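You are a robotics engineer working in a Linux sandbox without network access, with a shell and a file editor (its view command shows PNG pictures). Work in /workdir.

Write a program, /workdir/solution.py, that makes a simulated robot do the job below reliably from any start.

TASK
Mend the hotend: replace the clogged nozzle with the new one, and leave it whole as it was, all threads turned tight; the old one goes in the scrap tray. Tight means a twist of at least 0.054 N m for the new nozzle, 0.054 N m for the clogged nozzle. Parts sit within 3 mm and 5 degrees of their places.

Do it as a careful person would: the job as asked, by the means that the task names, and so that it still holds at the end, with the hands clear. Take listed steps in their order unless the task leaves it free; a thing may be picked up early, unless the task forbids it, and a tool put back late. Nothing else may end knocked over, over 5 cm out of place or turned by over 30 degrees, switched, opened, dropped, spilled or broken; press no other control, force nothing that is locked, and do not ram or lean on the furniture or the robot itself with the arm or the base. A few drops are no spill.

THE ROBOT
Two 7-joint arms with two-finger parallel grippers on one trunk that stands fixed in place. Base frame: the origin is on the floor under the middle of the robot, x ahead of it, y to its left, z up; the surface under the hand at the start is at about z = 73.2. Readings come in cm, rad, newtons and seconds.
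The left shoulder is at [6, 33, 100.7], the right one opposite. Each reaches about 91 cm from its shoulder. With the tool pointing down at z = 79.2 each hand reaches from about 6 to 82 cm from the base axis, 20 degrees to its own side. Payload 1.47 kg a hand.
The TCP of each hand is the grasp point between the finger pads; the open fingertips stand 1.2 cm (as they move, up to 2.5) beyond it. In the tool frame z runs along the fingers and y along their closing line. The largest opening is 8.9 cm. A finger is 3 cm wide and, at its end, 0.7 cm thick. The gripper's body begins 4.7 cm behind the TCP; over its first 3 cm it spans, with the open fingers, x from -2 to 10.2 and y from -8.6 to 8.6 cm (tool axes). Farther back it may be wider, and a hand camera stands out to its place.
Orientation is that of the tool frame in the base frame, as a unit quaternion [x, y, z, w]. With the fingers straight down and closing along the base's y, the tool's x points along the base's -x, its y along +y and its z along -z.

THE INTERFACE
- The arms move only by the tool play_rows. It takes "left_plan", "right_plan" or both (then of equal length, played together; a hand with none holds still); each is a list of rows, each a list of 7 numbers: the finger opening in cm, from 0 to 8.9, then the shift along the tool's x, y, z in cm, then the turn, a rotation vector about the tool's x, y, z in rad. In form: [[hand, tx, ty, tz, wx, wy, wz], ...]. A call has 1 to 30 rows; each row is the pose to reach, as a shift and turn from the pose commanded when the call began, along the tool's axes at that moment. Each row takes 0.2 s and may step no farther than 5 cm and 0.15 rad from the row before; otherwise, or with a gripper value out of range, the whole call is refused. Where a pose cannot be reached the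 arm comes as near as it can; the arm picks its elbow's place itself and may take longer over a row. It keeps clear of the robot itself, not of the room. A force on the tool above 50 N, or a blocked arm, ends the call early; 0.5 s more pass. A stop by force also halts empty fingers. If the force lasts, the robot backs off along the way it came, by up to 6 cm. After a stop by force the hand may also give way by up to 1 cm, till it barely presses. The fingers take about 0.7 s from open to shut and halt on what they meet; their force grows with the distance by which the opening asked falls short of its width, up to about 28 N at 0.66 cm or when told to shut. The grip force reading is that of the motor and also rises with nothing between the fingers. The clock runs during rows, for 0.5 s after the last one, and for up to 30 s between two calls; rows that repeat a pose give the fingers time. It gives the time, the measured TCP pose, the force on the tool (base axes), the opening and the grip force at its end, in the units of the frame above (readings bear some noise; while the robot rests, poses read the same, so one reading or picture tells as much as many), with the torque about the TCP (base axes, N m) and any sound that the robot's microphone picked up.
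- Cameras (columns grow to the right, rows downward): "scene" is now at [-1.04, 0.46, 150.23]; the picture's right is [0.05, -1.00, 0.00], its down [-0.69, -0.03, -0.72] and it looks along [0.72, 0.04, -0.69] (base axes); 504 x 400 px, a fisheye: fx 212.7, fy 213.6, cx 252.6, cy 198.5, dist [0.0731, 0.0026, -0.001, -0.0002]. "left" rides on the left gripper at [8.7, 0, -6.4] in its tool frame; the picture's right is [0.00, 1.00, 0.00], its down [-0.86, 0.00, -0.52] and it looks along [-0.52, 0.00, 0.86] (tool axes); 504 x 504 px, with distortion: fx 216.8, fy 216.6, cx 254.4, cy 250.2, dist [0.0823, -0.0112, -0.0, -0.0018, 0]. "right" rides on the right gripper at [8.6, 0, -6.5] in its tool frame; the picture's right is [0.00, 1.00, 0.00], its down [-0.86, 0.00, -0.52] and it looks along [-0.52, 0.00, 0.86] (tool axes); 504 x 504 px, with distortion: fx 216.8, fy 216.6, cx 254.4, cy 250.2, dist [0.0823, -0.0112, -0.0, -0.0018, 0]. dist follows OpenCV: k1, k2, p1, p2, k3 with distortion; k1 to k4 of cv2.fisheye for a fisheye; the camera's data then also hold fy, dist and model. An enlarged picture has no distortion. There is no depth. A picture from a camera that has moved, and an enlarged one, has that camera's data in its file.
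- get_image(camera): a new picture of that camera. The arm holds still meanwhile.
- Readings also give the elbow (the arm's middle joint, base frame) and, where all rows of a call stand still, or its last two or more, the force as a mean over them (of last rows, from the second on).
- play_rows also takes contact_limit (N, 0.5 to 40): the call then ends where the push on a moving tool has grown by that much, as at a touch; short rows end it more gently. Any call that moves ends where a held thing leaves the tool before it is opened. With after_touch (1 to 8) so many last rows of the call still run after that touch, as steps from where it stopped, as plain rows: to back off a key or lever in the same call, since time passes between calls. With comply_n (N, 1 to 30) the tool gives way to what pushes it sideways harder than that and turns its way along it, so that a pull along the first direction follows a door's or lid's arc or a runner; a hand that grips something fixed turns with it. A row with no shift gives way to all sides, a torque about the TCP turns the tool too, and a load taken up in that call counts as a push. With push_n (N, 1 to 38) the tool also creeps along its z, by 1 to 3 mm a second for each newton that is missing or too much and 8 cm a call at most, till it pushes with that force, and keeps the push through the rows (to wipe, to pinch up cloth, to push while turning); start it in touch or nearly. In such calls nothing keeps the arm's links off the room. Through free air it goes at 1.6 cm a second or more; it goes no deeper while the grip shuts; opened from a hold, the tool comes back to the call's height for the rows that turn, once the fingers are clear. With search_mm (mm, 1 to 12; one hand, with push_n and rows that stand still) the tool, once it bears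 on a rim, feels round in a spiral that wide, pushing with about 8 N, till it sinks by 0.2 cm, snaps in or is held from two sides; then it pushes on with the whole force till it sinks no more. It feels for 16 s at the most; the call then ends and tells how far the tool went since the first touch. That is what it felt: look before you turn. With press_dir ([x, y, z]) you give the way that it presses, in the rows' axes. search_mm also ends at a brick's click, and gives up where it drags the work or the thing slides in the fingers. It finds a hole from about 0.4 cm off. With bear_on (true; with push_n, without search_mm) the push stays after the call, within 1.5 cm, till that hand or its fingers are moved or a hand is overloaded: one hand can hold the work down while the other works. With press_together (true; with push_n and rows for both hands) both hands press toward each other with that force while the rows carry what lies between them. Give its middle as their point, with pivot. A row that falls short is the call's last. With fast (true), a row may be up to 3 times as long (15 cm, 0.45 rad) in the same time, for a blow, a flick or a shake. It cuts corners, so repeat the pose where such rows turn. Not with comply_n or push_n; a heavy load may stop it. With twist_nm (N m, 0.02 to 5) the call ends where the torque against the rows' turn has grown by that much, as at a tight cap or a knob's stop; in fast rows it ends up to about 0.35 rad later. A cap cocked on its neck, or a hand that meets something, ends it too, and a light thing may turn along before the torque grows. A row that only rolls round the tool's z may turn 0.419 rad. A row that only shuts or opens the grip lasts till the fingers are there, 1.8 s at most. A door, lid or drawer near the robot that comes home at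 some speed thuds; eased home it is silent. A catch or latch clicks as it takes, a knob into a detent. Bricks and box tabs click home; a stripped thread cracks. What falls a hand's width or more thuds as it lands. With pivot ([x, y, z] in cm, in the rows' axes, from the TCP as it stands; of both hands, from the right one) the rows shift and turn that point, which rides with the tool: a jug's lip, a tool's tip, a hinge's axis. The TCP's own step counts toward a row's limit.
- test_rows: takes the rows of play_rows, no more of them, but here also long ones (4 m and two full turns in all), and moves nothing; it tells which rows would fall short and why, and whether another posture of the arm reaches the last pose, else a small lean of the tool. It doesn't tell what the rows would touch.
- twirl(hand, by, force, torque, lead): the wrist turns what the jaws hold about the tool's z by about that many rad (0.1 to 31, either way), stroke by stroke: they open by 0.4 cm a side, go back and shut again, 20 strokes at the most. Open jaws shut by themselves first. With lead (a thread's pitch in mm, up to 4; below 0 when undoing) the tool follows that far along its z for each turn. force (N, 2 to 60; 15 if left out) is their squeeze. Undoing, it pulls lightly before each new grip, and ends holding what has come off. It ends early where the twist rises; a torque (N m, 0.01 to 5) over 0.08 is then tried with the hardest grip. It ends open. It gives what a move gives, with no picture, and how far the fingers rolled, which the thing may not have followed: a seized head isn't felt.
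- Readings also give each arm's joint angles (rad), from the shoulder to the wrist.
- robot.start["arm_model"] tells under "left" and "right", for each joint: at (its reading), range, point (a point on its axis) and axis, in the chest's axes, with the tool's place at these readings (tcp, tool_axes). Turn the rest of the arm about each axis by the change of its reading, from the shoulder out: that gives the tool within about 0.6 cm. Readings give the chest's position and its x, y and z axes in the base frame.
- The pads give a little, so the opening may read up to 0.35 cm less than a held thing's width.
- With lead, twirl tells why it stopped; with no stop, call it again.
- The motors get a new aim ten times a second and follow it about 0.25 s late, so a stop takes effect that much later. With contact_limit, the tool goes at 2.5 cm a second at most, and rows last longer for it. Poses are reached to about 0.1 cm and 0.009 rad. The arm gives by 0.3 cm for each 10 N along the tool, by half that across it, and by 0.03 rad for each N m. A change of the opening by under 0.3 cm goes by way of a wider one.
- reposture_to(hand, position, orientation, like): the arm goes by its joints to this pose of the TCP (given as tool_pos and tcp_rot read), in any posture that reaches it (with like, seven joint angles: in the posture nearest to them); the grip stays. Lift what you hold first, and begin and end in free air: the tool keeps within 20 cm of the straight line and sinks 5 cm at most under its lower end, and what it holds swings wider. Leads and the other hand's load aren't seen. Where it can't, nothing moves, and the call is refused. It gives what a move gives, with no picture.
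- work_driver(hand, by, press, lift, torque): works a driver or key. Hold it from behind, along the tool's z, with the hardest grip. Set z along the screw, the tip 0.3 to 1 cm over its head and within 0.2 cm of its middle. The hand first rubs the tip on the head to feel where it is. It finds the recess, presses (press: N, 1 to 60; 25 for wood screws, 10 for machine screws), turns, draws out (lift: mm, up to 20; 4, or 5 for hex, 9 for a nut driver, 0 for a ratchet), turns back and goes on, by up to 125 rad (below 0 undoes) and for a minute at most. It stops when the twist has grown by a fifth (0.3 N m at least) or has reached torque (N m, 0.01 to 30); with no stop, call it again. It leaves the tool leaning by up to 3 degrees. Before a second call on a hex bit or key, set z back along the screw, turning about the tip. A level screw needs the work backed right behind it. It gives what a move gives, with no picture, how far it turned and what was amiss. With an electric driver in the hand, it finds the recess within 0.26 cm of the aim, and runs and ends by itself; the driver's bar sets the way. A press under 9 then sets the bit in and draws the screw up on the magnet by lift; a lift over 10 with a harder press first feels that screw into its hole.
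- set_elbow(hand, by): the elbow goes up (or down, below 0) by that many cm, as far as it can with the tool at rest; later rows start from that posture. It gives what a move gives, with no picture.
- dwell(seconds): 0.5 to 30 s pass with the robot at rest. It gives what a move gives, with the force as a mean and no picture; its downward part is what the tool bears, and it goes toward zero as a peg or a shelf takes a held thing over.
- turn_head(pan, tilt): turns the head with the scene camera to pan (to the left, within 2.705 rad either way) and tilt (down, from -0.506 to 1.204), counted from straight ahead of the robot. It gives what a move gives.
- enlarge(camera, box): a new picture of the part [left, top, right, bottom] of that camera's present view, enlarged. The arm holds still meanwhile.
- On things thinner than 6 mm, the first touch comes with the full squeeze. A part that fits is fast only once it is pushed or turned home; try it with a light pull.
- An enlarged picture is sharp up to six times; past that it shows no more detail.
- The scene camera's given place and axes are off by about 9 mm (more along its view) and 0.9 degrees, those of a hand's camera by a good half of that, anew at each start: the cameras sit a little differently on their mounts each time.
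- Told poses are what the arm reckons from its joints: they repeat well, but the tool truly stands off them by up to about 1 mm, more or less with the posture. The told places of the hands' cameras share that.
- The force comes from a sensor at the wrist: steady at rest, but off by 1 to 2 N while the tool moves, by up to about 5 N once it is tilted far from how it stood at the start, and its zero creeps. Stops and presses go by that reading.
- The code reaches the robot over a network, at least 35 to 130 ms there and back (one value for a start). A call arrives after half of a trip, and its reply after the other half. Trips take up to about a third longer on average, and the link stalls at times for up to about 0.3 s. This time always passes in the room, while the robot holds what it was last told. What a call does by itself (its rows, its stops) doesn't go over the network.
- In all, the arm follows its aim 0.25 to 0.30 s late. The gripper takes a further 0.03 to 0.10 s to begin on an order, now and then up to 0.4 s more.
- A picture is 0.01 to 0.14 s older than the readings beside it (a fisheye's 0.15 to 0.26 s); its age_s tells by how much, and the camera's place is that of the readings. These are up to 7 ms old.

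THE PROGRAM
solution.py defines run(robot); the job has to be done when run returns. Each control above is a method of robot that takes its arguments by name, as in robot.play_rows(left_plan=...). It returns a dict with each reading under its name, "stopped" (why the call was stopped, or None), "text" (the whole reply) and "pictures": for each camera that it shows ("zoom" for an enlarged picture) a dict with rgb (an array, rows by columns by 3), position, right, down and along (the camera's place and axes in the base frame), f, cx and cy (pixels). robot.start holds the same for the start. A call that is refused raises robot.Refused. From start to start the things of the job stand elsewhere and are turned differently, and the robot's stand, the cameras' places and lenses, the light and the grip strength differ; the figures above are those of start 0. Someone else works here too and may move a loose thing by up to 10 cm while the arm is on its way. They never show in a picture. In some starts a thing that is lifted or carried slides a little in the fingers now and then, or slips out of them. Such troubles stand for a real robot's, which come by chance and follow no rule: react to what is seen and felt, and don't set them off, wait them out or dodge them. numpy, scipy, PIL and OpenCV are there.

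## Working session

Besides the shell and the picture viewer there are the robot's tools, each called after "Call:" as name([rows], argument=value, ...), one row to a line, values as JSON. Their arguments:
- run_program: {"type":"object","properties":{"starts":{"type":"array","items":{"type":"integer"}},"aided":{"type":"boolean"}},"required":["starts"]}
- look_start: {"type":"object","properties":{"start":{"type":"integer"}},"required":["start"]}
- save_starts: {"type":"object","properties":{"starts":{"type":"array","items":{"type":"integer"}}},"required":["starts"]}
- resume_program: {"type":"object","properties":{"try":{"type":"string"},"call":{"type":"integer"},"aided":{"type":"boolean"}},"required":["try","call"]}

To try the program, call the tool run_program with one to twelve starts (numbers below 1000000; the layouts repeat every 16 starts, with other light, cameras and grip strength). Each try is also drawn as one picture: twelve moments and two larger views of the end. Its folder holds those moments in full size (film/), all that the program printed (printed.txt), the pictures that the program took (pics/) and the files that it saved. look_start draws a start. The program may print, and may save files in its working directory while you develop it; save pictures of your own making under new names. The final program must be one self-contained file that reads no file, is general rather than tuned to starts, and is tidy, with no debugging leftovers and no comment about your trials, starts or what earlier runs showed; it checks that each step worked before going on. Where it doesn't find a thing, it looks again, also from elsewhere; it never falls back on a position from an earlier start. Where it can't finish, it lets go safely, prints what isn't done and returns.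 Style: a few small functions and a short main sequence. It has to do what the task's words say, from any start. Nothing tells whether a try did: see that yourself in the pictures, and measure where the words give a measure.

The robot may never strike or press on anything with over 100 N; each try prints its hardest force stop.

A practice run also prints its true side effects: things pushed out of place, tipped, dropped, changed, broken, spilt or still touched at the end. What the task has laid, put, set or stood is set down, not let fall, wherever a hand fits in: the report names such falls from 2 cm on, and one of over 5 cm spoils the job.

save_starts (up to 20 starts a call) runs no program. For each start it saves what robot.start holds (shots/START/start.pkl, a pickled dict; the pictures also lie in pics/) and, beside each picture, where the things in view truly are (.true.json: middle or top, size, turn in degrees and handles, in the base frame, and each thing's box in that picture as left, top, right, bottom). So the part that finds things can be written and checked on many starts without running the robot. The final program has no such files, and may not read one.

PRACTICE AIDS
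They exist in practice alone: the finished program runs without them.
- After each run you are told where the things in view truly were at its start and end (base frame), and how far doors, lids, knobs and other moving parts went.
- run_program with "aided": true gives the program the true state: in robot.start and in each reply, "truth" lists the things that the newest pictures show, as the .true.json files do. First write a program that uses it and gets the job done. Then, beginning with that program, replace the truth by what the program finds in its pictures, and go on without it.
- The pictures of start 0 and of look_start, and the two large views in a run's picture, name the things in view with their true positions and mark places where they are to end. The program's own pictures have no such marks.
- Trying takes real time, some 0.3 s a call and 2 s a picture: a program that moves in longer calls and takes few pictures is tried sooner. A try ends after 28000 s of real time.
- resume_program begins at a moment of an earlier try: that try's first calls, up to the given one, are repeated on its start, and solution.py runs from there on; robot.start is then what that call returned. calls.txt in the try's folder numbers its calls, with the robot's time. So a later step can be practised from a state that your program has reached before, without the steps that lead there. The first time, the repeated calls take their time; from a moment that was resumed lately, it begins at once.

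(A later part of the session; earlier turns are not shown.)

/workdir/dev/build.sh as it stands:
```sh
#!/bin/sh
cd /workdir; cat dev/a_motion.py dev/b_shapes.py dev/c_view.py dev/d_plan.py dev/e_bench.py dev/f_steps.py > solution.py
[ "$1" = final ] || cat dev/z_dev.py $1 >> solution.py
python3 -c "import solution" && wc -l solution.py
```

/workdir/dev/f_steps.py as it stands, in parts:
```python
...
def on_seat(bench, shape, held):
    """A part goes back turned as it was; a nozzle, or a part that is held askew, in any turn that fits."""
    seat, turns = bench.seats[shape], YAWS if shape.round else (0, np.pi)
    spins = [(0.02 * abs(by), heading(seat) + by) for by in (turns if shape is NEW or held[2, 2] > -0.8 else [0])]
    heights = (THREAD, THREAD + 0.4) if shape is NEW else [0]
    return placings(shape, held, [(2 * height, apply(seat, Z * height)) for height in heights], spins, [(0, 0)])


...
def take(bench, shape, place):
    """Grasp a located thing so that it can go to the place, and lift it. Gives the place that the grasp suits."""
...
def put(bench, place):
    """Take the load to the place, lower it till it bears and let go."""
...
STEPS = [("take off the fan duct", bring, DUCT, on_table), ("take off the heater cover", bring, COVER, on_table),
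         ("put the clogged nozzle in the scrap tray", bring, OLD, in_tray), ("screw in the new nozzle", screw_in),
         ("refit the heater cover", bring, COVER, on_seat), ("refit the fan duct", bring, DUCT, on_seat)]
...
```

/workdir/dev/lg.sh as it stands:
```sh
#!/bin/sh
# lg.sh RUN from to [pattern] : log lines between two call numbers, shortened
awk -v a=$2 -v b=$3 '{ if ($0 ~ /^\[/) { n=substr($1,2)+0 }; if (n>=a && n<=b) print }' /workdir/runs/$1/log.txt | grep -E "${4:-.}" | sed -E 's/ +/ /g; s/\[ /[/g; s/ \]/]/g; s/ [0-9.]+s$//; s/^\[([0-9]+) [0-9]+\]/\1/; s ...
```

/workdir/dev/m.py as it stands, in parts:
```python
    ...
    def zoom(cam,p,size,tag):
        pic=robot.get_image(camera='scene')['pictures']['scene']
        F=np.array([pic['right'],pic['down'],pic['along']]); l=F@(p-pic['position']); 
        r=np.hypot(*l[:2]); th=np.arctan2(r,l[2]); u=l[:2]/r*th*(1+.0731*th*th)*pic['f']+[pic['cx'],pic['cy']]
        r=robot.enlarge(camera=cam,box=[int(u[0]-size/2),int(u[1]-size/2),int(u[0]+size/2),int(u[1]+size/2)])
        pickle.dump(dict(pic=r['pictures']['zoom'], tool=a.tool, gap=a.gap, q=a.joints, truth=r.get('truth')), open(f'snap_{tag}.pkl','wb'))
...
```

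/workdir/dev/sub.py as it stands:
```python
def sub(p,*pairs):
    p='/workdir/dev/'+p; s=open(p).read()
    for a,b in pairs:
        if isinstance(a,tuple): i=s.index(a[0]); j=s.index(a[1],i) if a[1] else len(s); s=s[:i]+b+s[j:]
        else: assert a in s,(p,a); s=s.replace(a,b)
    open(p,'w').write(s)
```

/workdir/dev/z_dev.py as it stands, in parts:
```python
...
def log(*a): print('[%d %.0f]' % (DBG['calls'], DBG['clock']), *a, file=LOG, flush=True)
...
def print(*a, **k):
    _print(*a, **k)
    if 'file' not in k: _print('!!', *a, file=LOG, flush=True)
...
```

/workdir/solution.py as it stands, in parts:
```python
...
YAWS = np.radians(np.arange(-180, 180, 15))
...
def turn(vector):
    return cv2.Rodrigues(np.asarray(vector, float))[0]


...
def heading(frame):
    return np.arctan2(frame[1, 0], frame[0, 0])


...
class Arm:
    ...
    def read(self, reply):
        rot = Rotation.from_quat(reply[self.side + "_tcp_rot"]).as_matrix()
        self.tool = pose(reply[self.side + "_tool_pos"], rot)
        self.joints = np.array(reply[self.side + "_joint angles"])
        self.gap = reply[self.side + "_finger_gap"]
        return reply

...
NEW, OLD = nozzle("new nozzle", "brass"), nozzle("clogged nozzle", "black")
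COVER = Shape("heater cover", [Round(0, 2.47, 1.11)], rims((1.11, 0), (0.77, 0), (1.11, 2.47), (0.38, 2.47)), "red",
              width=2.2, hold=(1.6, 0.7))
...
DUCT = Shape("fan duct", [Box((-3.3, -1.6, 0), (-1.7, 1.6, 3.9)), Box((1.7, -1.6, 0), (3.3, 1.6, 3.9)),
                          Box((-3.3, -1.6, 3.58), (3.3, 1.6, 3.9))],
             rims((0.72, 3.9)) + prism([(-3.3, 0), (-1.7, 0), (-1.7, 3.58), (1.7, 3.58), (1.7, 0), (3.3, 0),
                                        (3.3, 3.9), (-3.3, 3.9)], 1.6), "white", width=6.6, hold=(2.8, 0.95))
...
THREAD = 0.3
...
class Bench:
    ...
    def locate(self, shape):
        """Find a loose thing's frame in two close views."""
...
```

View /workdir/runs/032_start213/film.png

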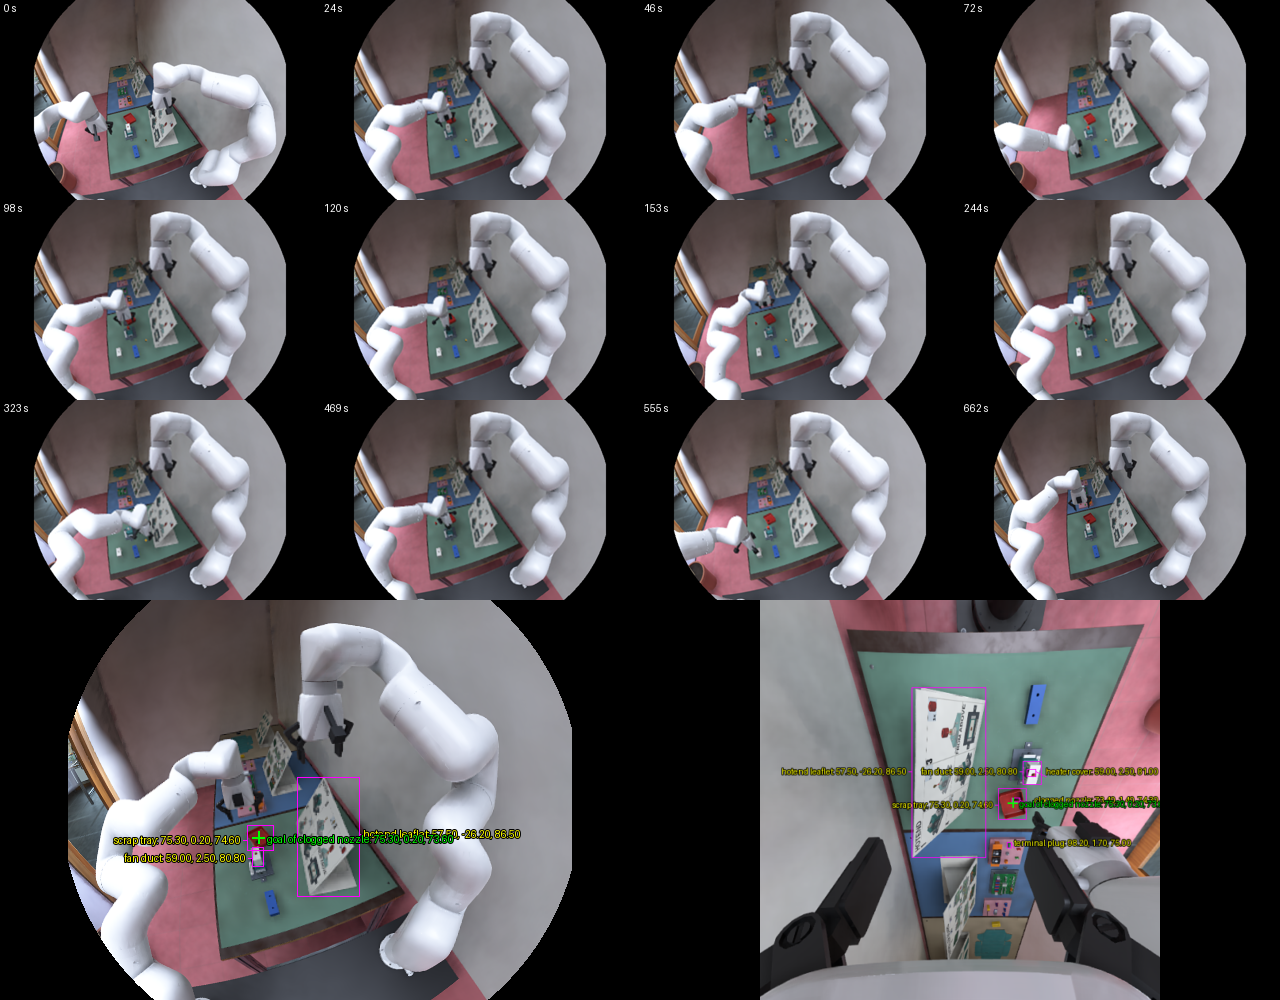

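```bash
cd /workdir; ls runs/032_start213 runs/032_start213/pics | head -30; sed -n 1,90p runs/032_start213/calls.txt | cut -c1-170
```

```text
runs/032_start213:
calls.txt
film
film.png
pics
printed.txt
solution.py

runs/032_start213/pics:
000_left.json
000_left.png
000_right.json
000_right.png
000_scene.json
000_scene.png
007_left.json
007_left.png
009_right.json
009_right.png
011_zoom.json
011_zoom.png
014_zoom.json
014_zoom.png
018_zoom.json
018_zoom.png
021_zoom.json
021_zoom.png
025_zoom.json
025_zoom.png
028_zoom.json
1 1.8 s play_rows
2 3.0 s play_rows
3 4.5 s play_rows
4 5.5 s play_rows
5 6.5 s dwell
6 6.6 s get_image
7 7.7 s dwell
8 7.8 s get_image
9 10.3 s dwell
10 10.4 s enlarge
11 11.4 s dwell
12 11.5 s enlarge
13 18.4 s reposture_to
14 19.5 s dwell
15 19.6 s enlarge
16 21.6 s reposture_to
17 22.7 s dwell
18 22.7 s enlarge
19 24.3 s reposture_to
20 25.5 s dwell
21 25.5 s enlarge
22 28.1 s reposture_to
23 29.2 s dwell
24 29.3 s enlarge
25 30.7 s reposture_to
26 31.7 s dwell
27 31.8 s enlarge
28 33.8 s reposture_to
29 34.9 s dwell
30 35.0 s enlarge
31 38.3 s reposture_to
32 39.3 s dwell
33 39.4 s enlarge
34 45.6 s reposture_to
35 46.6 s dwell
36 46.7 s enlarge
37 54.3 s play_rows
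38 55.8 s reposture_to
39 56.8 s dwell
40 56.9 s enlarge
41 59.9 s play_rows
42 61.3 s play_rows
43 62.9 s play_rows
44 65.5 s play_rows
45 67.5 s reposture_to
46 68.6 s dwell
47 68.6 s enlarge
48 72.2 s play_rows
49 73.0 s play_rows
50 73.8 s play_rows
51 74.6 s play_rows
52 76.7 s play_rows
53 78.1 s play_rows
54 79.9 s play_rows
55 81.3 s play_rows
56 82.2 s reposture_to
57 83.3 s dwell
58 83.3 s enlarge
59 89.5 s reposture_to
60 90.6 s dwell
61 90.6 s enlarge
62 97.6 s reposture_to
63 98.7 s dwell
64 98.7 s enlarge
65 105.0 s reposture_to
66 106.0 s dwell
67 106.2 s enlarge
68 113.7 s play_rows
69 114.6 s reposture_to
70 115.6 s dwell
71 115.7 s enlarge
72 118.6 s play_rows
73 120.0 s play_rows
74 121.4 s play_rows
75 124.2 s play_rows
76 125.8 s reposture_to
77 126.9 s dwell
78 127.0 s enlarge
79 130.5 s play_rows
80 131.4 s play_rows
81 132.2 s play_rows
82 133.0 s play_rows
83 135.2 s play_rows
84 136.6 s play_rows
85 138.7 s play_rows
86 140.3 s play_rows
87 141.2 s reposture_to
88 142.2 s dwell
89 142.3 s enlarge
90 144.9 s reposture_to
```

```bash
cd /workdir && sed -n 238,290p runs/032_start213/calls.txt | tr '\n' ';'; ls runs/032_start213/pics/*zoom.png | tail -14 | tr '\n' ' '; python3 - <<'E'
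from PIL import Image, ImageDraw
import glob
fs=sorted(glob.glob('/workdir/runs/032_start213/pics/*zoom.png'))
sel=fs[2:6]+fs[-12:]
im=Image.new('RGB',(4*330,4*330))
for i,f in enumerate(sel):
    t=Image.open(f).resize((330,330)); ImageDraw.Draw(t).text((3,3),f[-12:],fill=(255,255,0)); im.paste(t,(i%4*330,i//4*330))
im.save('/tmp/a.png')
E
```

```text
238 572.5 s dwell;239 572.5 s enlarge;240 575.2 s reposture_to;241 576.3 s dwell;242 576.3 s enlarge;243 583.4 s reposture_to;244 584.5 s dwell;245 584.5 s enlarge;246 587.2 s reposture_to;247 588.3 s dwell;248 588.3 s enlarge;249 594.9 s reposture_to;250 596.0 s dwell;251 596.0 s get_image;252 598.4 s reposture_to;253 599.5 s dwell;254 599.5 s enlarge;255 602.2 s reposture_to;256 603.3 s dwell;257 603.3 s enlarge;258 610.8 s play_rows;259 615.1 s reposture_to;260 616.2 s dwell;261 616.2 s enlarge;262 619.2 s play_rows;263 620.6 s play_rows;264 622.0 s play_rows;265 624.6 s play_rows;266 630.2 s reposture_to;267 631.2 s dwell;268 631.3 s enlarge;269 635.3 s play_rows;270 636.1 s play_rows;271 636.9 s play_rows;272 637.7 s play_rows;273 641.0 s play_rows;274 642.4 s play_rows;275 644.2 s play_rows;276 645.6 s play_rows;277 647.6 s reposture_to;278 648.7 s dwell;279 648.8 s enlarge;280 651.4 s reposture_to;281 652.5 s dwell;282 652.5 s enlarge;283 661.7 s reposture_to;runs/032_start213/pics/254_zoom.png runs/032_start213/pics/257_zoom.png runs/032_start213/pics/260_zoom.png runs/032_start213/pics/265_zoom.png runs/032_start213/pics/275_zoom.png runs/032_start213/pics/278_zoom.png runs/032_start213/pics/282_zoom.png runs/032_start213/pics/285_zoom.png runs/032_start213/pics/291_zoom.png runs/032_start213/pics/294_zoom.png runs/032_start213/pics/299_zoom.png runs/032_start213/pics/306_zoom.png runs/032_start213/pics/318_zoom.png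 runs/032_start213/pics/321_zoom.png 
```

View /tmp/a.png

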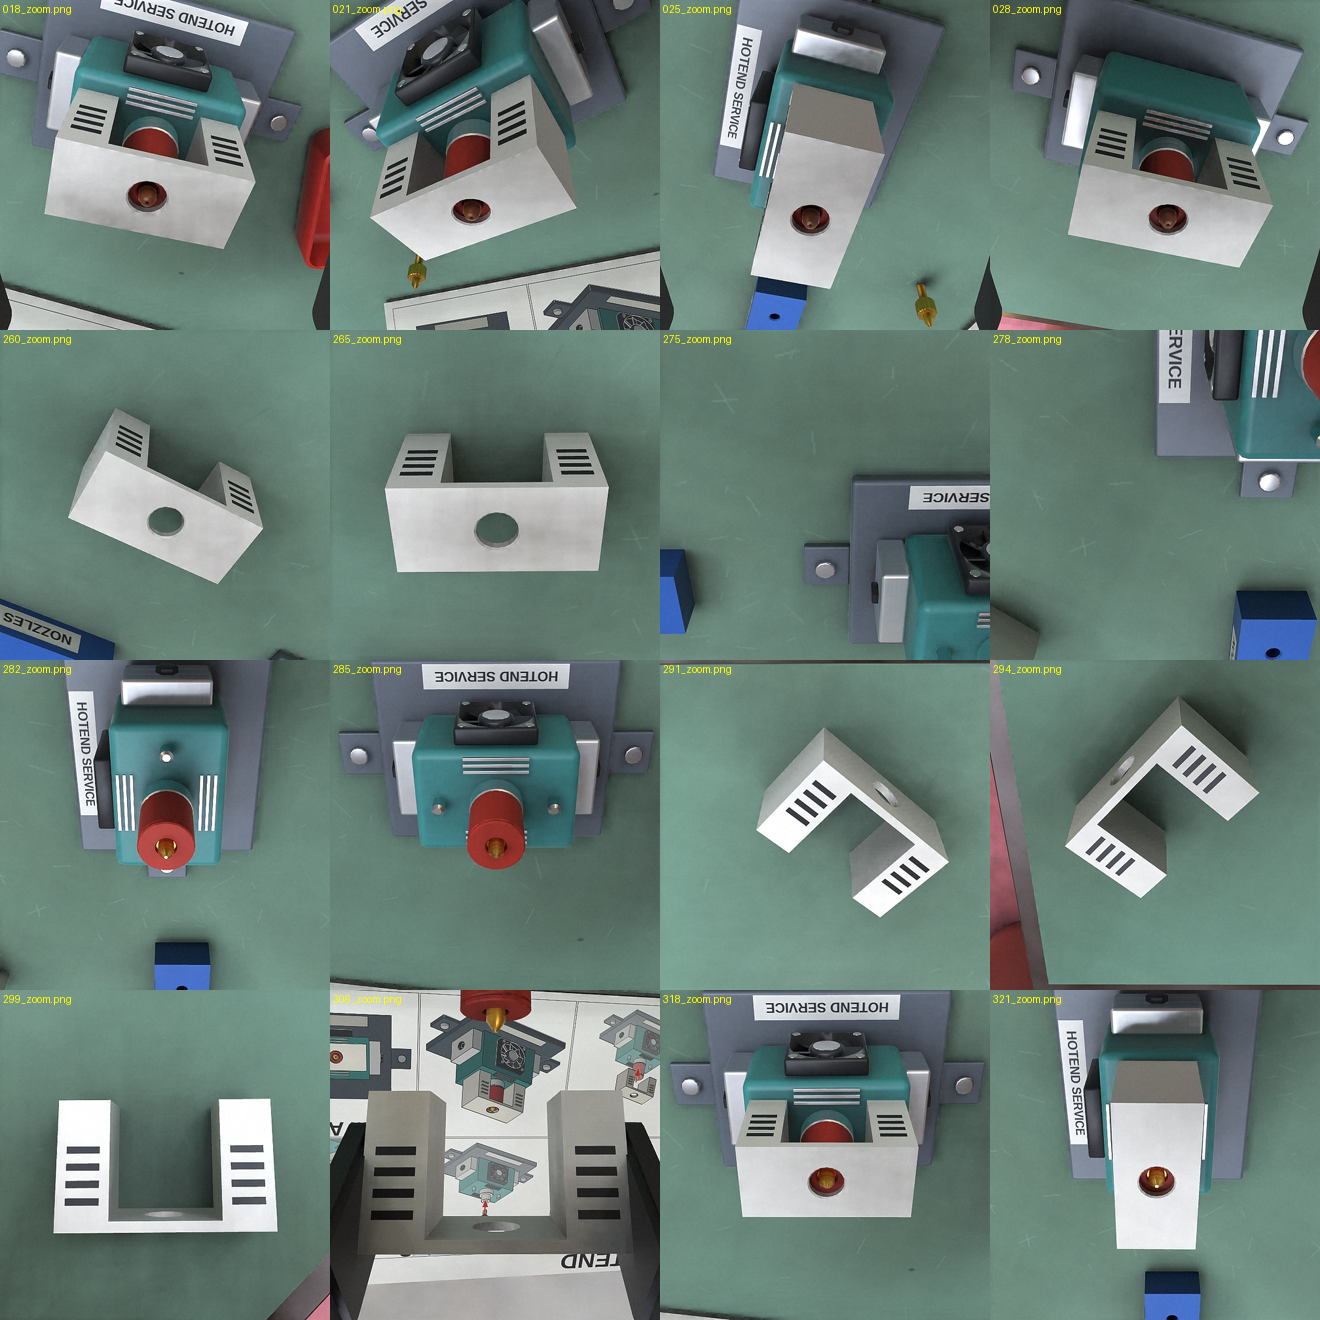

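```bash
cd /workdir && python3 - <<'E'
from PIL import Image, ImageDraw
import glob
fs=sorted(glob.glob('/workdir/runs/032_start214/pics/*zoom.png'))
print(len(fs))
sel=fs[14:]
n=9
im=Image.new('RGB',(n*160,160*((len(sel)+n-1)//n)))
for i,f in enumerate(sel):
    t=Image.open(f).resize((160,160)); ImageDraw.Draw(t).text((3,3),f[-12:-9],fill=(255,255,0)); im.paste(t,(i%n*160,i//n*160))
im.save('/tmp/a.png')
E
cat runs/032_start214/printed.txt; cat dev/x_lay.py dev/x_drop.py
```

```text
60
Trying again: the fingers missed the heater cover.
The hotend is mended.
def mess(bench, shape):
    global upright_on_table
    log('XXXX lay', shape.name); bench.locate(shape)
    place = functools.partial(on_table, leans=[(0, np.pi / 2), (0, -np.pi / 2)])
    keep, upright_on_table = upright_on_table, place
    try: put(bench, take(bench, shape, place))
    finally: upright_on_table = keep
    log('XXXX flip', shape.name)
    bench.things[shape] = bench.locate(shape) @ pose(2 * shape.middle, turn(X * np.pi))
    bench.look_in_hand = lambda: None; bench.still_there = lambda s: True
    try: put(bench, take(bench, shape, upright_on_table))
    finally: del bench.look_in_hand, bench.still_there
    return True
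mess.__name__ = 'mess'
STEPS[3:3] = [('mess', mess, DUCT), ('mess', mess, COVER)]
_rng = np.random.default_rng(int(time.time() * 1000) % 2**31); _dropped = []
_check = Bench.check_load
def _maybe(b):
    if b.load and _dropped.count(b.load) < 1 and len(_dropped) < 4 and _rng.random() < 0.09:
        _dropped.append(b.load); log('XXXX drop', b.load.name, b.arm.tool[:3, 3], _ori(b.arm.tool))
        b.arm.grip(b.load.open); b.arm.move(shifted(b.arm.tool, Z * 2.5)); b.arm.grip(0)
    _check(b)
Bench.check_load = _maybe
```

View /tmp/a.png

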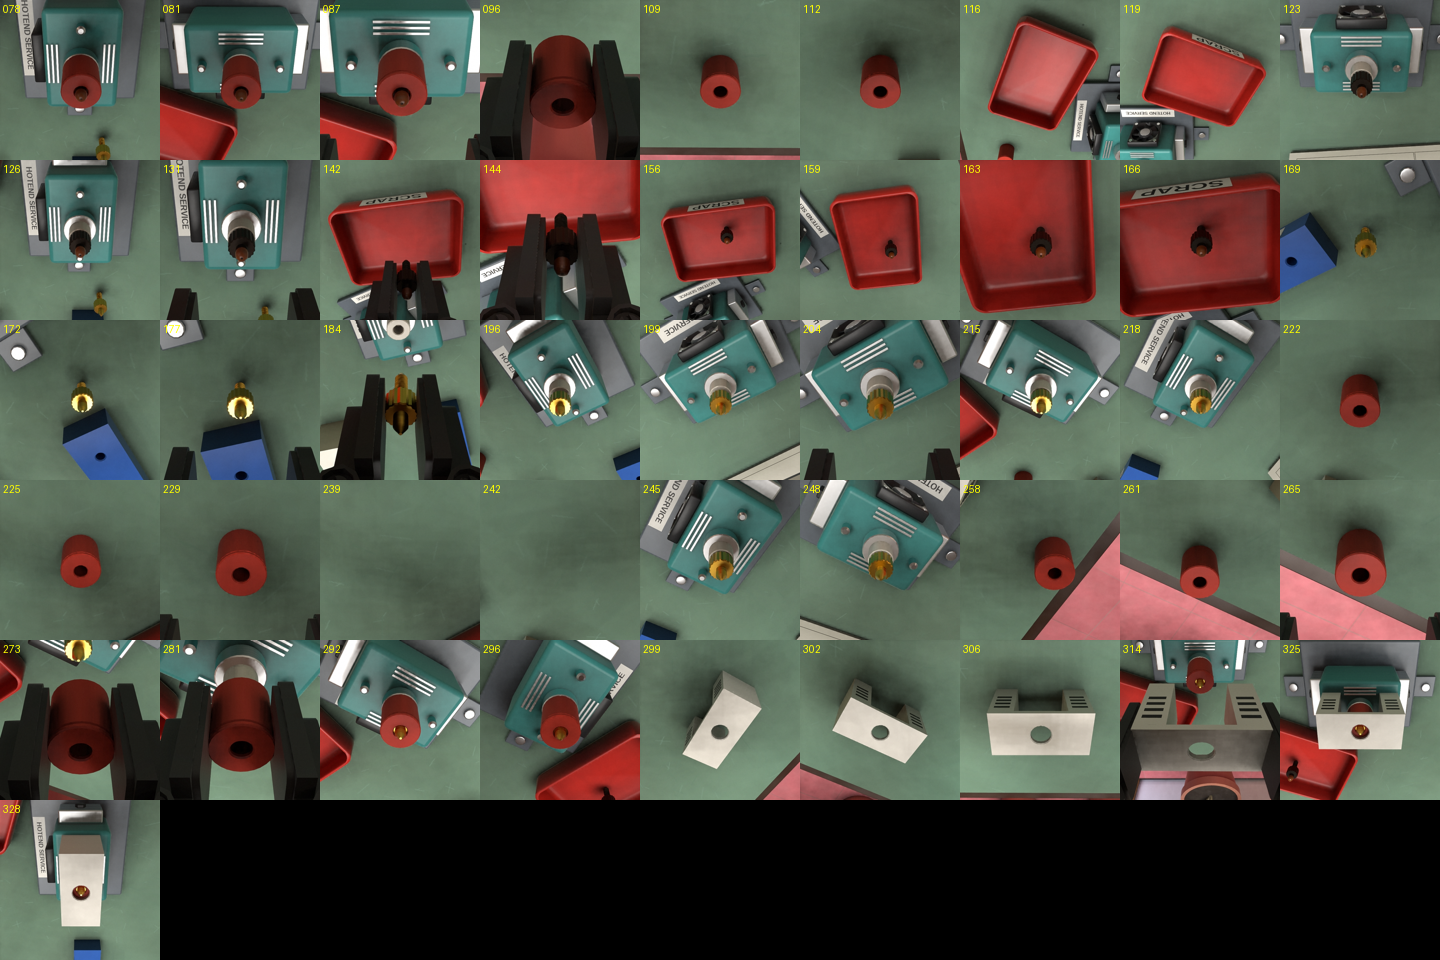

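```bash
cd /workdir && cp solution.py dev/sol_v1.py && python3 - <<'E'
exec(open('dev/sub.py').read())
sub('f_steps.py',
(('    """A part goes back turned as it was;','    heights = (THREAD'),'''    """A part goes back turned as it was; the new nozzle, or a round part that is held askew, in any turn."""
    seat, any_turn = bench.seats[shape], shape is NEW or (shape.round and held[2, 2] > -0.8)
    spins = [(0.02 * abs(by), heading(seat) + by) for by in (YAWS if any_turn else [0])]
'''))
E
cat > dev/x_lay1.py <<'E'
def mess(bench, shape):
    global upright_on_table
    log('XXXX lay', shape.name); bench.locate(shape)
    place = functools.partial(on_table, leans=[(0, np.pi / 2), (0, -np.pi / 2)])
    keep, upright_on_table = upright_on_table, place
    try: put(bench, take(bench, shape, place))
    finally: upright_on_table = keep
    return True
mess.__name__ = 'mess'
STEPS[3:3] = [('mess', mess, DUCT), ('mess', mess, COVER)]
E
dev/build.sh dev/x_lay1.py
```

```text
1176 solution.py
```

Call:
run_program(starts=[2,5,6,9,11,15], aided=true)

```text
start 2: the program ran to its end; ended at 792 s after 350 calls; force stops 0; side effects: none; picture: runs/033_start2/film.png
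truly, at the start (base frame, cm): new nozzle middle [79.4, -21.3, 74.9], turned -131.0 degrees; heater cover middle [72.5, -16.0, 81.0], turned -90.0 degrees; fan duct middle [72.5, -16.0, 80.8], turned -90.0 degrees; scrap top [63.0, 2.6, 73.6], turned -78.0 degrees; scrap tray middle [63.0, 2.6, 74.6], turned -78.0 degrees
truly, at the end (base frame, cm): new nozzle middle [72.5, -16.0, 81.2], turned -127.0 degrees; heater cover middle [72.5, -16.0, 81.0], turned -33.0 degrees; fan duct middle [72.5, -16.0, 80.8], turned -90.0 degrees; clogged nozzle middle [64.2, 2.0, 75.3], turned 1.0 degrees; scrap top [63.1, 2.6, 73.6], turned -78.0 degrees; hotend leaflet middle [96.5, -21.2, 86.5], turned -104.0 degrees; scrap tray middle [63.1, 2.6, 74.6], turned -78.0 degrees
Trying again: the fingers missed the fan duct.
The hotend is mended.

start 5: the program ran to its end; ended at 727 s after 300 calls; force stops 0; side effects: none; picture: runs/033_start5/film.png
truly, at the start (base frame, cm): new nozzle middle [46.5, -8.6, 74.9], turned 13.0 degrees; heater cover middle [59.0, 2.5, 81.0], turned -180.0 degrees; fan duct middle [59.0, 2.5, 80.8], turned -180.0 degrees; clogged nozzle middle [59.0, 2.5, 81.2], turned 180.0 degrees; scrap top [75.3, 0.1, 73.6], turned -162.0 degrees; hotend leaflet middle [57.5, -26.2, 86.5], turned 170.0 degrees; scrap tray middle [75.3, 0.1, 74.6], turned -162.0 degrees
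truly, at the end (base frame, cm): new nozzle middle [59.0, 2.5, 81.2], turned 15.0 degrees; heater cover middle [59.0, 2.5, 81.0], turned -179.0 degrees; fan duct middle [59.0, 2.5, 80.8], turned 180.0 degrees; clogged nozzle middle [73.4, 1.6, 74.3], turned 28.0 degrees; scrap top [75.3, 0.1, 73.6], turned -162.0 degrees; scrap tray middle [75.3, 0.1, 74.6], turned -162.0 degrees; hotend leaflet middle [57.5, -26.2, 86.5], turned 170.0 degrees
The hotend is mended.

start 6: the program ran to its end; ended at 828 s after 378 calls; force stops 0; side effects: none; picture: runs/033_start6/film.png
truly, at the start (base frame, cm): new nozzle middle [47.6, 0.3, 74.9], turned 148.0 degrees; heater cover middle [59.0, 2.5, 81.0], turned -180.0 degrees; fan duct middle [59.0, 2.5, 80.8], turned -180.0 degrees; clogged nozzle middle [59.0, 2.5, 81.2], turned -180.0 degrees; scrap top [66.1, 12.2, 73.6], turned 158.0 degrees; hotend leaflet middle [72.4, -19.6, 86.5], turned -176.0 degrees; scrap tray middle [66.1, 12.2, 74.6], turned 158.0 degrees
truly, at the end (base frame, cm): new nozzle middle [59.0, 2.5, 81.2], turned 157.0 degrees; heater cover middle [59.0, 2.5, 81.0], turned -117.0 degrees; fan duct middle [59.0, 2.5, 80.8], turned 179.0 degrees; clogged nozzle middle [67.3, 12.9, 75.3], turned -121.0 degrees; scrap top [66.1, 12.2, 73.6], turned 158.0 degrees; scrap tray middle [66.1, 12.2, 74.6], turned 158.0 degrees; hotend leaflet middle [72.4, -19.6, 86.5], turned -176.0 degrees; terminal plug middle [98.2, 1.7, 75.0], turned -180.0 degrees
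The hotend is mended.

start 9: the program ran to its end; ended at 755 s after 305 calls; force stops 0; side effects: none; picture: runs/033_start9/film.png
truly, at the start (base frame, cm): new nozzle middle [50.9, 2.1, 75.3], turned -98.0 degrees; heater cover middle [59.0, 2.5, 81.0], turned -180.0 degrees; fan duct middle [59.0, 2.5, 80.8], turned -180.0 degrees; clogged nozzle middle [59.0, 2.5, 81.2], turned -180.0 degrees; scrap top [79.5, 0.0, 73.6], turned -167.0 degrees; hotend leaflet middle [58.6, -20.4, 86.5], turned -173.0 degrees
truly, at the end (base frame, cm): new nozzle middle [59.0, 2.5, 81.2], turned -95.0 degrees; heater cover middle [59.0, 2.5, 81.0], turned -175.0 degrees; fan duct middle [59.0, 2.5, 80.8], turned -180.0 degrees; clogged nozzle middle [78.1, 0.2, 74.3], turned -150.0 degrees; scrap top [79.5, 0.0, 73.6], turned -167.0 degrees; hotend leaflet middle [58.6, -20.4, 86.5], turned -173.0 degrees; scrap tray middle [79.5, 0.0, 74.6], turned -167.0 degrees
The hotend is mended.

start 11: the program ran to its end; ended at 746 s after 304 calls; force stops 0; side effects: none; picture: runs/033_start11/film.png
truly, at the start (base frame, cm): new nozzle middle [64.3, -1.0, 74.9], turned 27.0 degrees; heater cover middle [54.0, 2.5, 81.0], turned -180.0 degrees; fan duct middle [54.0, 2.5, 80.8], turned -180.0 degrees; clogged nozzle middle [54.0, 2.5, 81.2], turned 180.0 degrees; scrap top [65.4, 12.8, 73.6], turned -168.0 degrees; hotend leaflet middle [57.9, -22.2, 86.5], turned -179.0 degrees; scrap tray middle [65.4, 12.8, 74.6], turned -168.0 degrees
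truly, at the end (base frame, cm): new nozzle middle [54.0, 2.5, 81.2], turned 28.0 degrees; heater cover middle [54.0, 2.5, 81.0], turned 138.0 degrees; fan duct middle [54.0, 2.5, 80.8], turned -179.0 degrees; clogged nozzle middle [64.8, 11.8, 75.3], turned -62.0 degrees; scrap top [65.5, 12.8, 73.6], turned -168.0 degrees; hotend leaflet middle [57.9, -22.2, 86.5], turned -179.0 degrees; scrap tray middle [65.5, 12.8, 74.6], turned -168.0 degrees
The hotend is mended.

start 15: the program ran to its end; ended at 1014 s after 488 calls; force stops 0; side effects: none; picture: runs/033_start15/film.png
truly, at the start (base frame, cm): new nozzle middle [46.6, -8.7, 74.9], turned 159.0 degrees; heater cover middle [59.0, 2.5, 81.0], turned -180.0 degrees; fan duct middle [59.0, 2.5, 80.8], turned -180.0 degrees; clogged nozzle middle [59.0, 2.5, 81.2], turned -180.0 degrees; scrap top [73.9, 6.8, 73.6], turned -171.0 degrees; hotend leaflet middle [64.7, -25.7, 86.5], turned 165.0 degrees
truly, at the end (base frame, cm): new nozzle middle [59.0, 2.5, 81.2], turned 162.0 degrees; heater cover middle [59.0, 2.5, 81.0], turned -138.0 degrees; fan duct middle [59.0, 2.5, 80.8], turned -180.0 degrees; clogged nozzle middle [72.9, 7.7, 75.3], turned -122.0 degrees; scrap top [73.9, 6.8, 73.6], turned -171.0 degrees; scrap tray middle [73.9, 6.8, 74.6], turned -171.0 degrees; hotend leaflet middle [64.7, -25.7, 86.5], turned 165.0 degrees; terminal plug middle [98.2, 1.7, 75.0], turned -180.0 degrees
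Trying again: the fan duct slipped out of the fingers.
Trying again: the fan duct has moved.
Trying again: the fan duct does not go down into its place.
The hotend is mended.
```

```bash
cd /workdir; ls runs | tail -8; grep -n "XXXX\|!!\|=====" runs/033_start15/log.txt | cut -c1-120; grep -n "XXXX\|!!\|=====" runs/033_start6/log.txt | cut -c1-120
```

```text
032_start214
032_start215
033_start11
033_start15
033_start2
033_start5
033_start6
033_start9
15:[30 35] ===== bring fan duct on_table
24:[58 86] ===== bring heater cover on_table
33:[89 146] ===== bring clogged nozzle in_tray
47:[136 312] ===== mess fan duct
48:[136 312] XXXX lay fan duct
54:!! Trying again: the fan duct slipped out of the fingers.
55:[153 358] XXXX lay fan duct
66:[190 430] ===== mess heater cover
67:[190 430] XXXX lay heater cover
79:[216 502] ===== screw_in
96:[275 670] ===== bring heater cover on_seat
105:[307 731] ===== bring fan duct on_seat
109:!! Trying again: the fan duct has moved.
155:!! Trying again: the fan duct does not go down into its place.
169:!! The hotend is mended.
15:[30 36] ===== bring fan duct on_table
24:[61 93] ===== bring heater cover on_table
33:[92 148] ===== bring clogged nozzle in_tray
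47:[136 315] ===== mess fan duct
48:[136 315] XXXX lay fan duct
56:[161 368] ===== mess heater cover
57:[161 368] XXXX lay heater cover
69:[188 441] ===== screw_in
84:[235 605] ===== bring heater cover on_seat
93:[267 666] ===== bring fan duct on_seat
132:!! The hotend is mended.
```

```bash
cd /workdir && dev/lg.sh 033_start15 307 500; echo; dev/lg.sh 033_start6 267 400
```

```text
307 fit COV v [64, 65] merit 0.83 at [59. 2.52 79.8]  hd 44 shift [-0.02 0.01 -0.02] err [-0. 0.02 0.04] 0
307 ===== bring DUCT on_seat
313 fit DUCT v [66, 67] merit 0.74 at [43.7 14.94 74.84] axis [-0.87 -0.5 0.] hd -60 shift [-0.01 0. -0.13] err [0.01 -0.04 0.05] 90
313 reach DUCT [40.92 13.33 75.83] yaw -150 tilt -45 room 2.29
317 fit DUCT v [68] merit 0.00 at [43.7 14.94 74.84] axis [-0.87 -0.5 0.] hd -60 shift [0. 0. 0.] err [-9.29 -1.24 0.05] 90
!! Trying again: the DUCT has moved.
324 fit DUCT v [69, 70] merit 0.01 at [43.27 11.65 86.81] axis [0.4 -0.92 0.] hd 24 shift [2.04 -4.11 11.96] err [-7.25 -5.34 12.01] 90
330 fit DUCT v [71, 72] merit 0.12 at [63.89 2.08 73.17] axis [0.12 0.06 0.99] hd -91 shift [5.15 -0.3 -5.68] err [12.83 -13. 0.3] 90
333 sight DUCT [73] 0.58 [51.6 15.26 73.23] -60
339 fit DUCT v [74, 75] merit 0.43 at [49.66 14.09 74.82] axis [0.81 0.59 0.] hd 126 shift [-0.37 -0.02 -0.36] err [-0.07 0.04 0.02] 90
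339 reach DUCT [52.25 15.98 75.8] yaw 36 tilt -45 room 3.85
343 fit DUCT v [76] merit 0.42 at [49.69 14.1 74.82] axis [0.81 0.59 0.] hd 126 shift [0.03 0.01 0.] err [-0.04 0.05 0.02] 90
350 hand DUCT v [77] merit 0.11 at [59.01 2.35 84.82]  hd -0 shift [-0.01 -0.12 0.01] slid [-0.1 -0.01 0.08] err [0. -0.06 0.07] 179
350 held [-0.43 0. 0.97] pitch 44.9 err [0.01 0.07 0.06] 179
351 play_rows 16 stopped: stopped in row 9 (left hand): the force on the tool changed by as much as was asked; the commanded pose now lies on the row's line, as far along as th z 85.49 F [0.3, 0.7, 0.
352 lower DUCT aim [58.99 2.51] got [-0.02 -0. 3.48] F [0.1, 0.8, 0.7]
355 hand DUCT v [78] merit 0.13 at [58.94 2.4 82.55] axis [0.01 -0.01 1.] hd -0 shift [-0.01 -0.13 -0.07] slid [-0.05 -0.01 0.15] err [-0.05 -0.12 0.] 179
355 held [-0.38 -0.01 1.03] pitch 46.0 err [-0.05 0.01 -0.01] 179
360 lower DUCT aim [59.05 2.49] got [0.05 -0.01 3.44] F [0.2, 0.5, 0.4]
363 hand DUCT v [79] merit 0.14 at [59.1 2.37 82.56]  hd 0 shift [0. -0.13 0.01] slid [-0.04 -0.01 0.15] err [0. -0.04 0.01] 179
363 held [-0.38 -0. 1.03] pitch 46.0 err [0. 0.09 -0.] 179
368 lower DUCT aim [59.01 2.59] got [-0.02 -0. 3.43] F [0.3, 0.8, 0.5]
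371 hand DUCT v [80] merit 0.12 at [59. 2.47 82.57]  hd -0 shift [-0. -0.13 0.01] slid [-0.04 -0.01 0.15] err [-0. -0.14 0.02] 179
371 held [-0.38 -0.01 1.03] pitch 46.0 err [-0. -0.01 0.01] 179
376 lower DUCT aim [58.97 2.43] got [0.04 -0. 3.44] F [0.4, 0.6, 0.6]
379 hand DUCT v [81] merit 0.11 at [59.01 2.3 82.57]  hd -0 shift [-0. -0.13 0.01] slid [-0.05 -0.01 0.15] err [0.01 -0.11 0.02] 179
379 held [-0.38 -0.01 1.03] pitch 46.0 err [0.01 0.02 0.01] 179
384 lower DUCT aim [58.89 2.49] got [-0.08 -0.07 3.42] F [-0.1, 0.5, 0.6]
387 hand DUCT v [82] merit 0.14 at [58.84 2.28 82.56]  hd -0 shift [-0. -0.13 0.02] slid [-0.05 -0.01 0.15] err [0.04 -0.13 0.01] 179
387 held [-0.38 -0.01 1.03] pitch 46.0 err [0.04 -0. 0.] 179
392 lower DUCT aim [58.89 2.49] got [0.06 0.02 3.44] F [-0.1, 0.9, 0.4]
395 hand DUCT v [83] merit 0.14 at [58.9 2.34 82.58] axis [0. 0.01 1.] hd -1 shift [-0. -0.13 0.01] slid [-0.05 -0.01 0.15] err [0.01 -0.15 0.03] 178
395 held [-0.38 -0.01 1.03] pitch 46.0 err [0.01 -0.02 0.02] 178
400 lower DUCT aim [59.09 2.59] got [-0. 0.06 3.43] F [-0.1, 0.8, 0.8]
403 hand DUCT v [84] merit 0.12 at [59.09 2.52 82.55]  hd -0 shift [0. -0.13 0.01] slid [-0.04 -0. 0.15] err [-0.02 -0.09 0.] 179
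403 held [-0.38 -0. 1.03] pitch 46.0 err [-0.02 0.04 -0.01] 179
408 lower DUCT aim [58.85 2.57] got [-0. 0.06 3.42] F [-0.4, 0.8, 0.3]
411 hand DUCT v [85] merit 0.13 at [58.81 2.46 82.61] axis [-0. 0.01 1.] hd -0 shift [-0. -0.13 0.02] slid [-0.05 -0.01 0.15] err [0.01 -0.13 0.06] 178
411 held [-0.38 -0.01 1.03] pitch 46.0 err [0.01 0. 0.05] 178
416 lower DUCT aim [58.95 2.39] got [0.03 0.06 3.44] F [-0.2, 0.3, 0.3]
419 hand DUCT v [86] merit 0.13 at [58.94 2.29 82.59]  hd 0 shift [-0. -0.13 0.01] slid [-0.05 -0.01 0.15] err [-0.05 -0.11 0.04] 179
419 held [-0.38 -0. 1.03] pitch 46.0 err [-0.05 0.02 0.02] 179
424 lower DUCT aim [59.09 2.55] got [-0. 0.04 3.44] F [0.3, 0.8, 0.6]
427 hand DUCT v [87] merit 0.14 at [59.08 2.43 82.56]  hd -1 shift [-0. -0.13 0.01] slid [-0.05 -0.01 0.15] err [-0.03 -0.07 0.01] 179
427 held [-0.38 -0. 1.03] pitch 46.0 err [-0.02 0.06 0.] 179
432 lower DUCT aim [58.85 2.49] got [-0. -0.05 3.42] F [-0.1, 0.7, 0.9]
435 hand DUCT v [88] merit 0.13 at [58.87 2.35 82.58]  hd 0 shift [-0. -0.13 0.01] slid [-0.05 -0.01 0.15] err [-0.03 -0.05 0.03] 179
435 held [-0.38 -0. 1.03] pitch 46.0 err [-0.02 0.07 0.02] 179
440 lower DUCT aim [58.95 2.65] got [-0.01 0.04 3.44] F [0.4, 0.3, 0.7]
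443 hand DUCT v [89] merit 0.12 at [58.93 2.54 82.57]  hd 0 shift [-0. -0.13 0.01] slid [-0.05 -0.01 0.15] err [-0.07 -0.06 0.02] 179
443 held [-0.38 -0. 1.03] pitch 46.0 err [-0.06 0.06 0.01] 179
!! Trying again: the DUCT does not go down into its place.
447 hand DUCT v [90] merit 0.36 at [41.99 15.95 80.73] axis [0. -1. -0.] hd 0 shift [0. -0.01 -0.12] slid [-0.05 -0. 0.14] err [-0.01 0. -0.08] 91
447 held [-0.46 -0. 1.1] pitch 46.0 err [-0.01 0. -0.07] 91
452 lower DUCT aim [42. 15.95] got [0.05 -0.01 -0.] F [0.2, -0.2, 0.2]
452 let go DUCT [42.04 15.94 74.84] yaw -90 tilt -44
461 fit DUCT v [91, 92] merit 0.71 at [42.04 12.01 74.83] axis [-0.01 1. 0.] hd -180 shift [-0.02 -0.03 -0.] err [0.02 -0.04 0.03] 90
461 reach DUCT [42.01 15.22 75.81] yaw 90 tilt -45 room 6.58
465 fit DUCT v [93] merit 0.68 at [42.07 12.05 74.83] axis [-0.01 1. 0.] hd -180 shift [0.03 0.03 0.] err [0.06 -0. 0.03] 90
469 refused reposture_to it found no way there; nothing moved
473 hand DUCT v [94] merit 0.16 at [59.03 2.46 82.47] axis [-0. -0.02 1.] hd -0 shift [0.01 -0.08 -2.35] slid [1.6 0.01 1.73] err [0.02 0.01 -1.98] 1
473 held [1.22 0.01 2.64] pitch 46.6 err [0.02 0.12 -1.97] 1
475 lower DUCT aim [58.99 2.51] got [0.03 0.1 -1.97] F [-4.8, 4.4, 10.9]
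475 let go DUCT [59.01 2.61 76.87] yaw -90 tilt 47
484 fit DUCT v [95, 96] merit 0.54 at [59. 2.51 78.9]  hd -180 shift [-0.01 -0.1 2.03] err [0. 0.01 0.05] 0
!! The hotend is mended.
485 end

267 fit COV v [55, 56] merit 0.76 at [59.03 2.54 79.84] axis [-0.01 0. 1.] hd 75 shift [0.08 0.03 -0.01] err [0.02 0.05 0.07] 0
267 ===== bring DUCT on_seat
273 fit DUCT v [57, 58] merit 0.59 at [41.7 14.98 74.84] axis [-0.87 -0.49 0.] hd -61 shift [0.02 0.06 -0.15] err [0. 0.03 0.04] 90
273 reach DUCT [38.9 13.41 75.82] yaw -151 tilt -45 room 2.26
277 fit DUCT v [59] merit 0.77 at [41.64 14.99 74.84] axis [-0.87 -0.49 0.] hd -60 shift [-0.06 -0. 0.] err [-0.06 0.02 0.04] 90
285 hand DUCT v [60] merit 0.24 at [59.02 2.26 84.82] axis [0. -0.02 1.] hd -0 shift [-0.01 -0.29 -0.07] slid [-0.17 -0. 0.26] err [0.02 -0.07 0.07] 1
285 held [-0.32 -0. 1.04] pitch 45.6 err [0.02 0.21 0.04] 1
290 lower DUCT aim [59. 2.54] got [0.05 0.19 0.54] F [-0.3, 1.3, 0.5]
293 hand DUCT v [61] merit 0.23 at [58.98 2.29 79.75]  hd -0 shift [-0. -0.26 0.03] slid [-0.15 -0. 0.25] err [-0.02 -0. 0.] 0
293 held [-0.32 -0. 1.04] pitch 45.6 err [-0.01 0.26 -0.03] 0
298 lower DUCT aim [59. 2.54] got [0.08 0.15 0.58] F [-0.5, 1.3, 0.5]
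301 hand DUCT v [62] merit 0.22 at [59. 2.28 79.75]  hd -0 shift [0. -0.25 0.03] slid [-0.14 -0. 0.24] err [0. -0.02 0.] 0
301 held [-0.32 -0. 1.04] pitch 45.6 err [0.01 0.23 -0.03] 0
306 lower DUCT aim [59. 2.54] got [0.06 0.19 0.54] F [-0.3, 1.3, 0.6]
309 hand DUCT v [63] merit 0.24 at [59.04 2.31 79.77]  hd -1 shift [-0.01 -0.27 0.03] slid [-0.16 -0.01 0.26] err [0.04 -0.08 0.02] 0
309 held [-0.32 -0. 1.04] pitch 45.6 err [0.04 0.19 -0.01] 0
314 lower DUCT aim [59. 2.54] got [0.11 -0.1 0.75] F [0.4, 0.0, -0.1]
317 hand DUCT v [64] merit 0.19 at [58.97 2.16 79.95]  hd -1 shift [-0. -0.28 0.03] slid [-0.17 -0. 0.26] err [-0.04 -0.03 0.1] 0
317 held [-0.32 -0. 1.04] pitch 45.6 err [-0.03 0.24 0.07] 0
322 lower DUCT aim [59. 2.54] got [0.04 0.21 0.41] F [-0.8, 2.0, -0.5]
325 hand DUCT v [65] merit 0.18 at [59.08 2.26 79.75] axis [-0.01 0. 1.] hd -1 shift [-0.01 -0.27 0.03] slid [-0.16 -0. 0.26] err [0.07 -0.04 0.1] 0
325 held [-0.32 -0. 1.04] pitch 45.6 err [0.08 0.24 0.07] 0
330 lower DUCT aim [59. 2.54] got [0.03 -0.03 0.76] F [0.6, 0.6, 0.1]
333 hand DUCT v [66] merit 0.20 at [58.92 2.21 79.94]  hd -0 shift [-0.01 -0.27 0.03] slid [-0.16 -0.01 0.26] err [0.02 0. 0.09] 0
333 held [-0.32 -0.01 1.04] pitch 45.6 err [0.02 0.27 0.06] 0
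338 lower DUCT aim [58.96 2.58] got [0.06 0.21 0.43] F [0.0, 2.2, -0.9]
341 hand DUCT v [67] merit 0.21 at [58.94 2.28 79.72] axis [-0. 0.01 1.] hd -1 shift [0. -0.26 0.03] slid [-0.16 -0. 0.25] err [0.04 -0.01 -0.03] 1
341 held [-0.32 -0. 1.04] pitch 45.6 err [0.04 0.26 -0.06] 1
346 lower DUCT aim [58.96 2.58] got [0.06 0.16 0.51] F [0.5, 2.0, 0.6]
349 hand DUCT v [68] merit 0.23 at [58.92 2.28 79.74] axis [-0. 0.01 1.] hd -0 shift [-0.01 -0.27 0.03] slid [-0.16 -0. 0.26] err [0.01 -0. 0.09] 1
349 held [-0.32 -0. 1.04] pitch 45.6 err [0.01 0.26 0.06] 1
354 lower DUCT aim [58.96 2.58] got [0.07 0.17 0.4] F [0.2, 1.6, -1.3]
357 hand DUCT v [69] merit 0.21 at [58.95 2.31 79.78]  hd -0 shift [-0. -0.24 0.03] slid [-0.14 -0. 0.24] err [-0.05 0.01 0.03] 0
357 held [-0.31 -0. 1.04] pitch 45.6 err [-0.05 0.26 0.] 0
359 lower DUCT aim [58.96 2.58] got [0.08 0.15 0.42] F [0.3, 1.8, -1.3]
362 hand DUCT v [70] merit 0.22 at [58.94 2.26 79.71]  hd -0 shift [-0. -0.27 0.03] slid [-0.16 -0. 0.26] err [0.04 -0.04 0.06] 0
362 held [-0.32 -0. 1.04] pitch 45.6 err [0.04 0.22 0.04] 0
367 lower DUCT aim [58.96 2.58] got [0.04 0.18 -0.03] F [-0.9, 2.1, 1.3]
367 let go DUCT [58.99 2.76 78.83] yaw -91 tilt 46
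376 fit DUCT v [71, 72] merit 0.49 at [58.98 2.55 78.87]  hd -1 shift [-0. -0.2 0.05] err [-0.01 0.05 0.02] 0
!! The hotend is mended.
377 end
```

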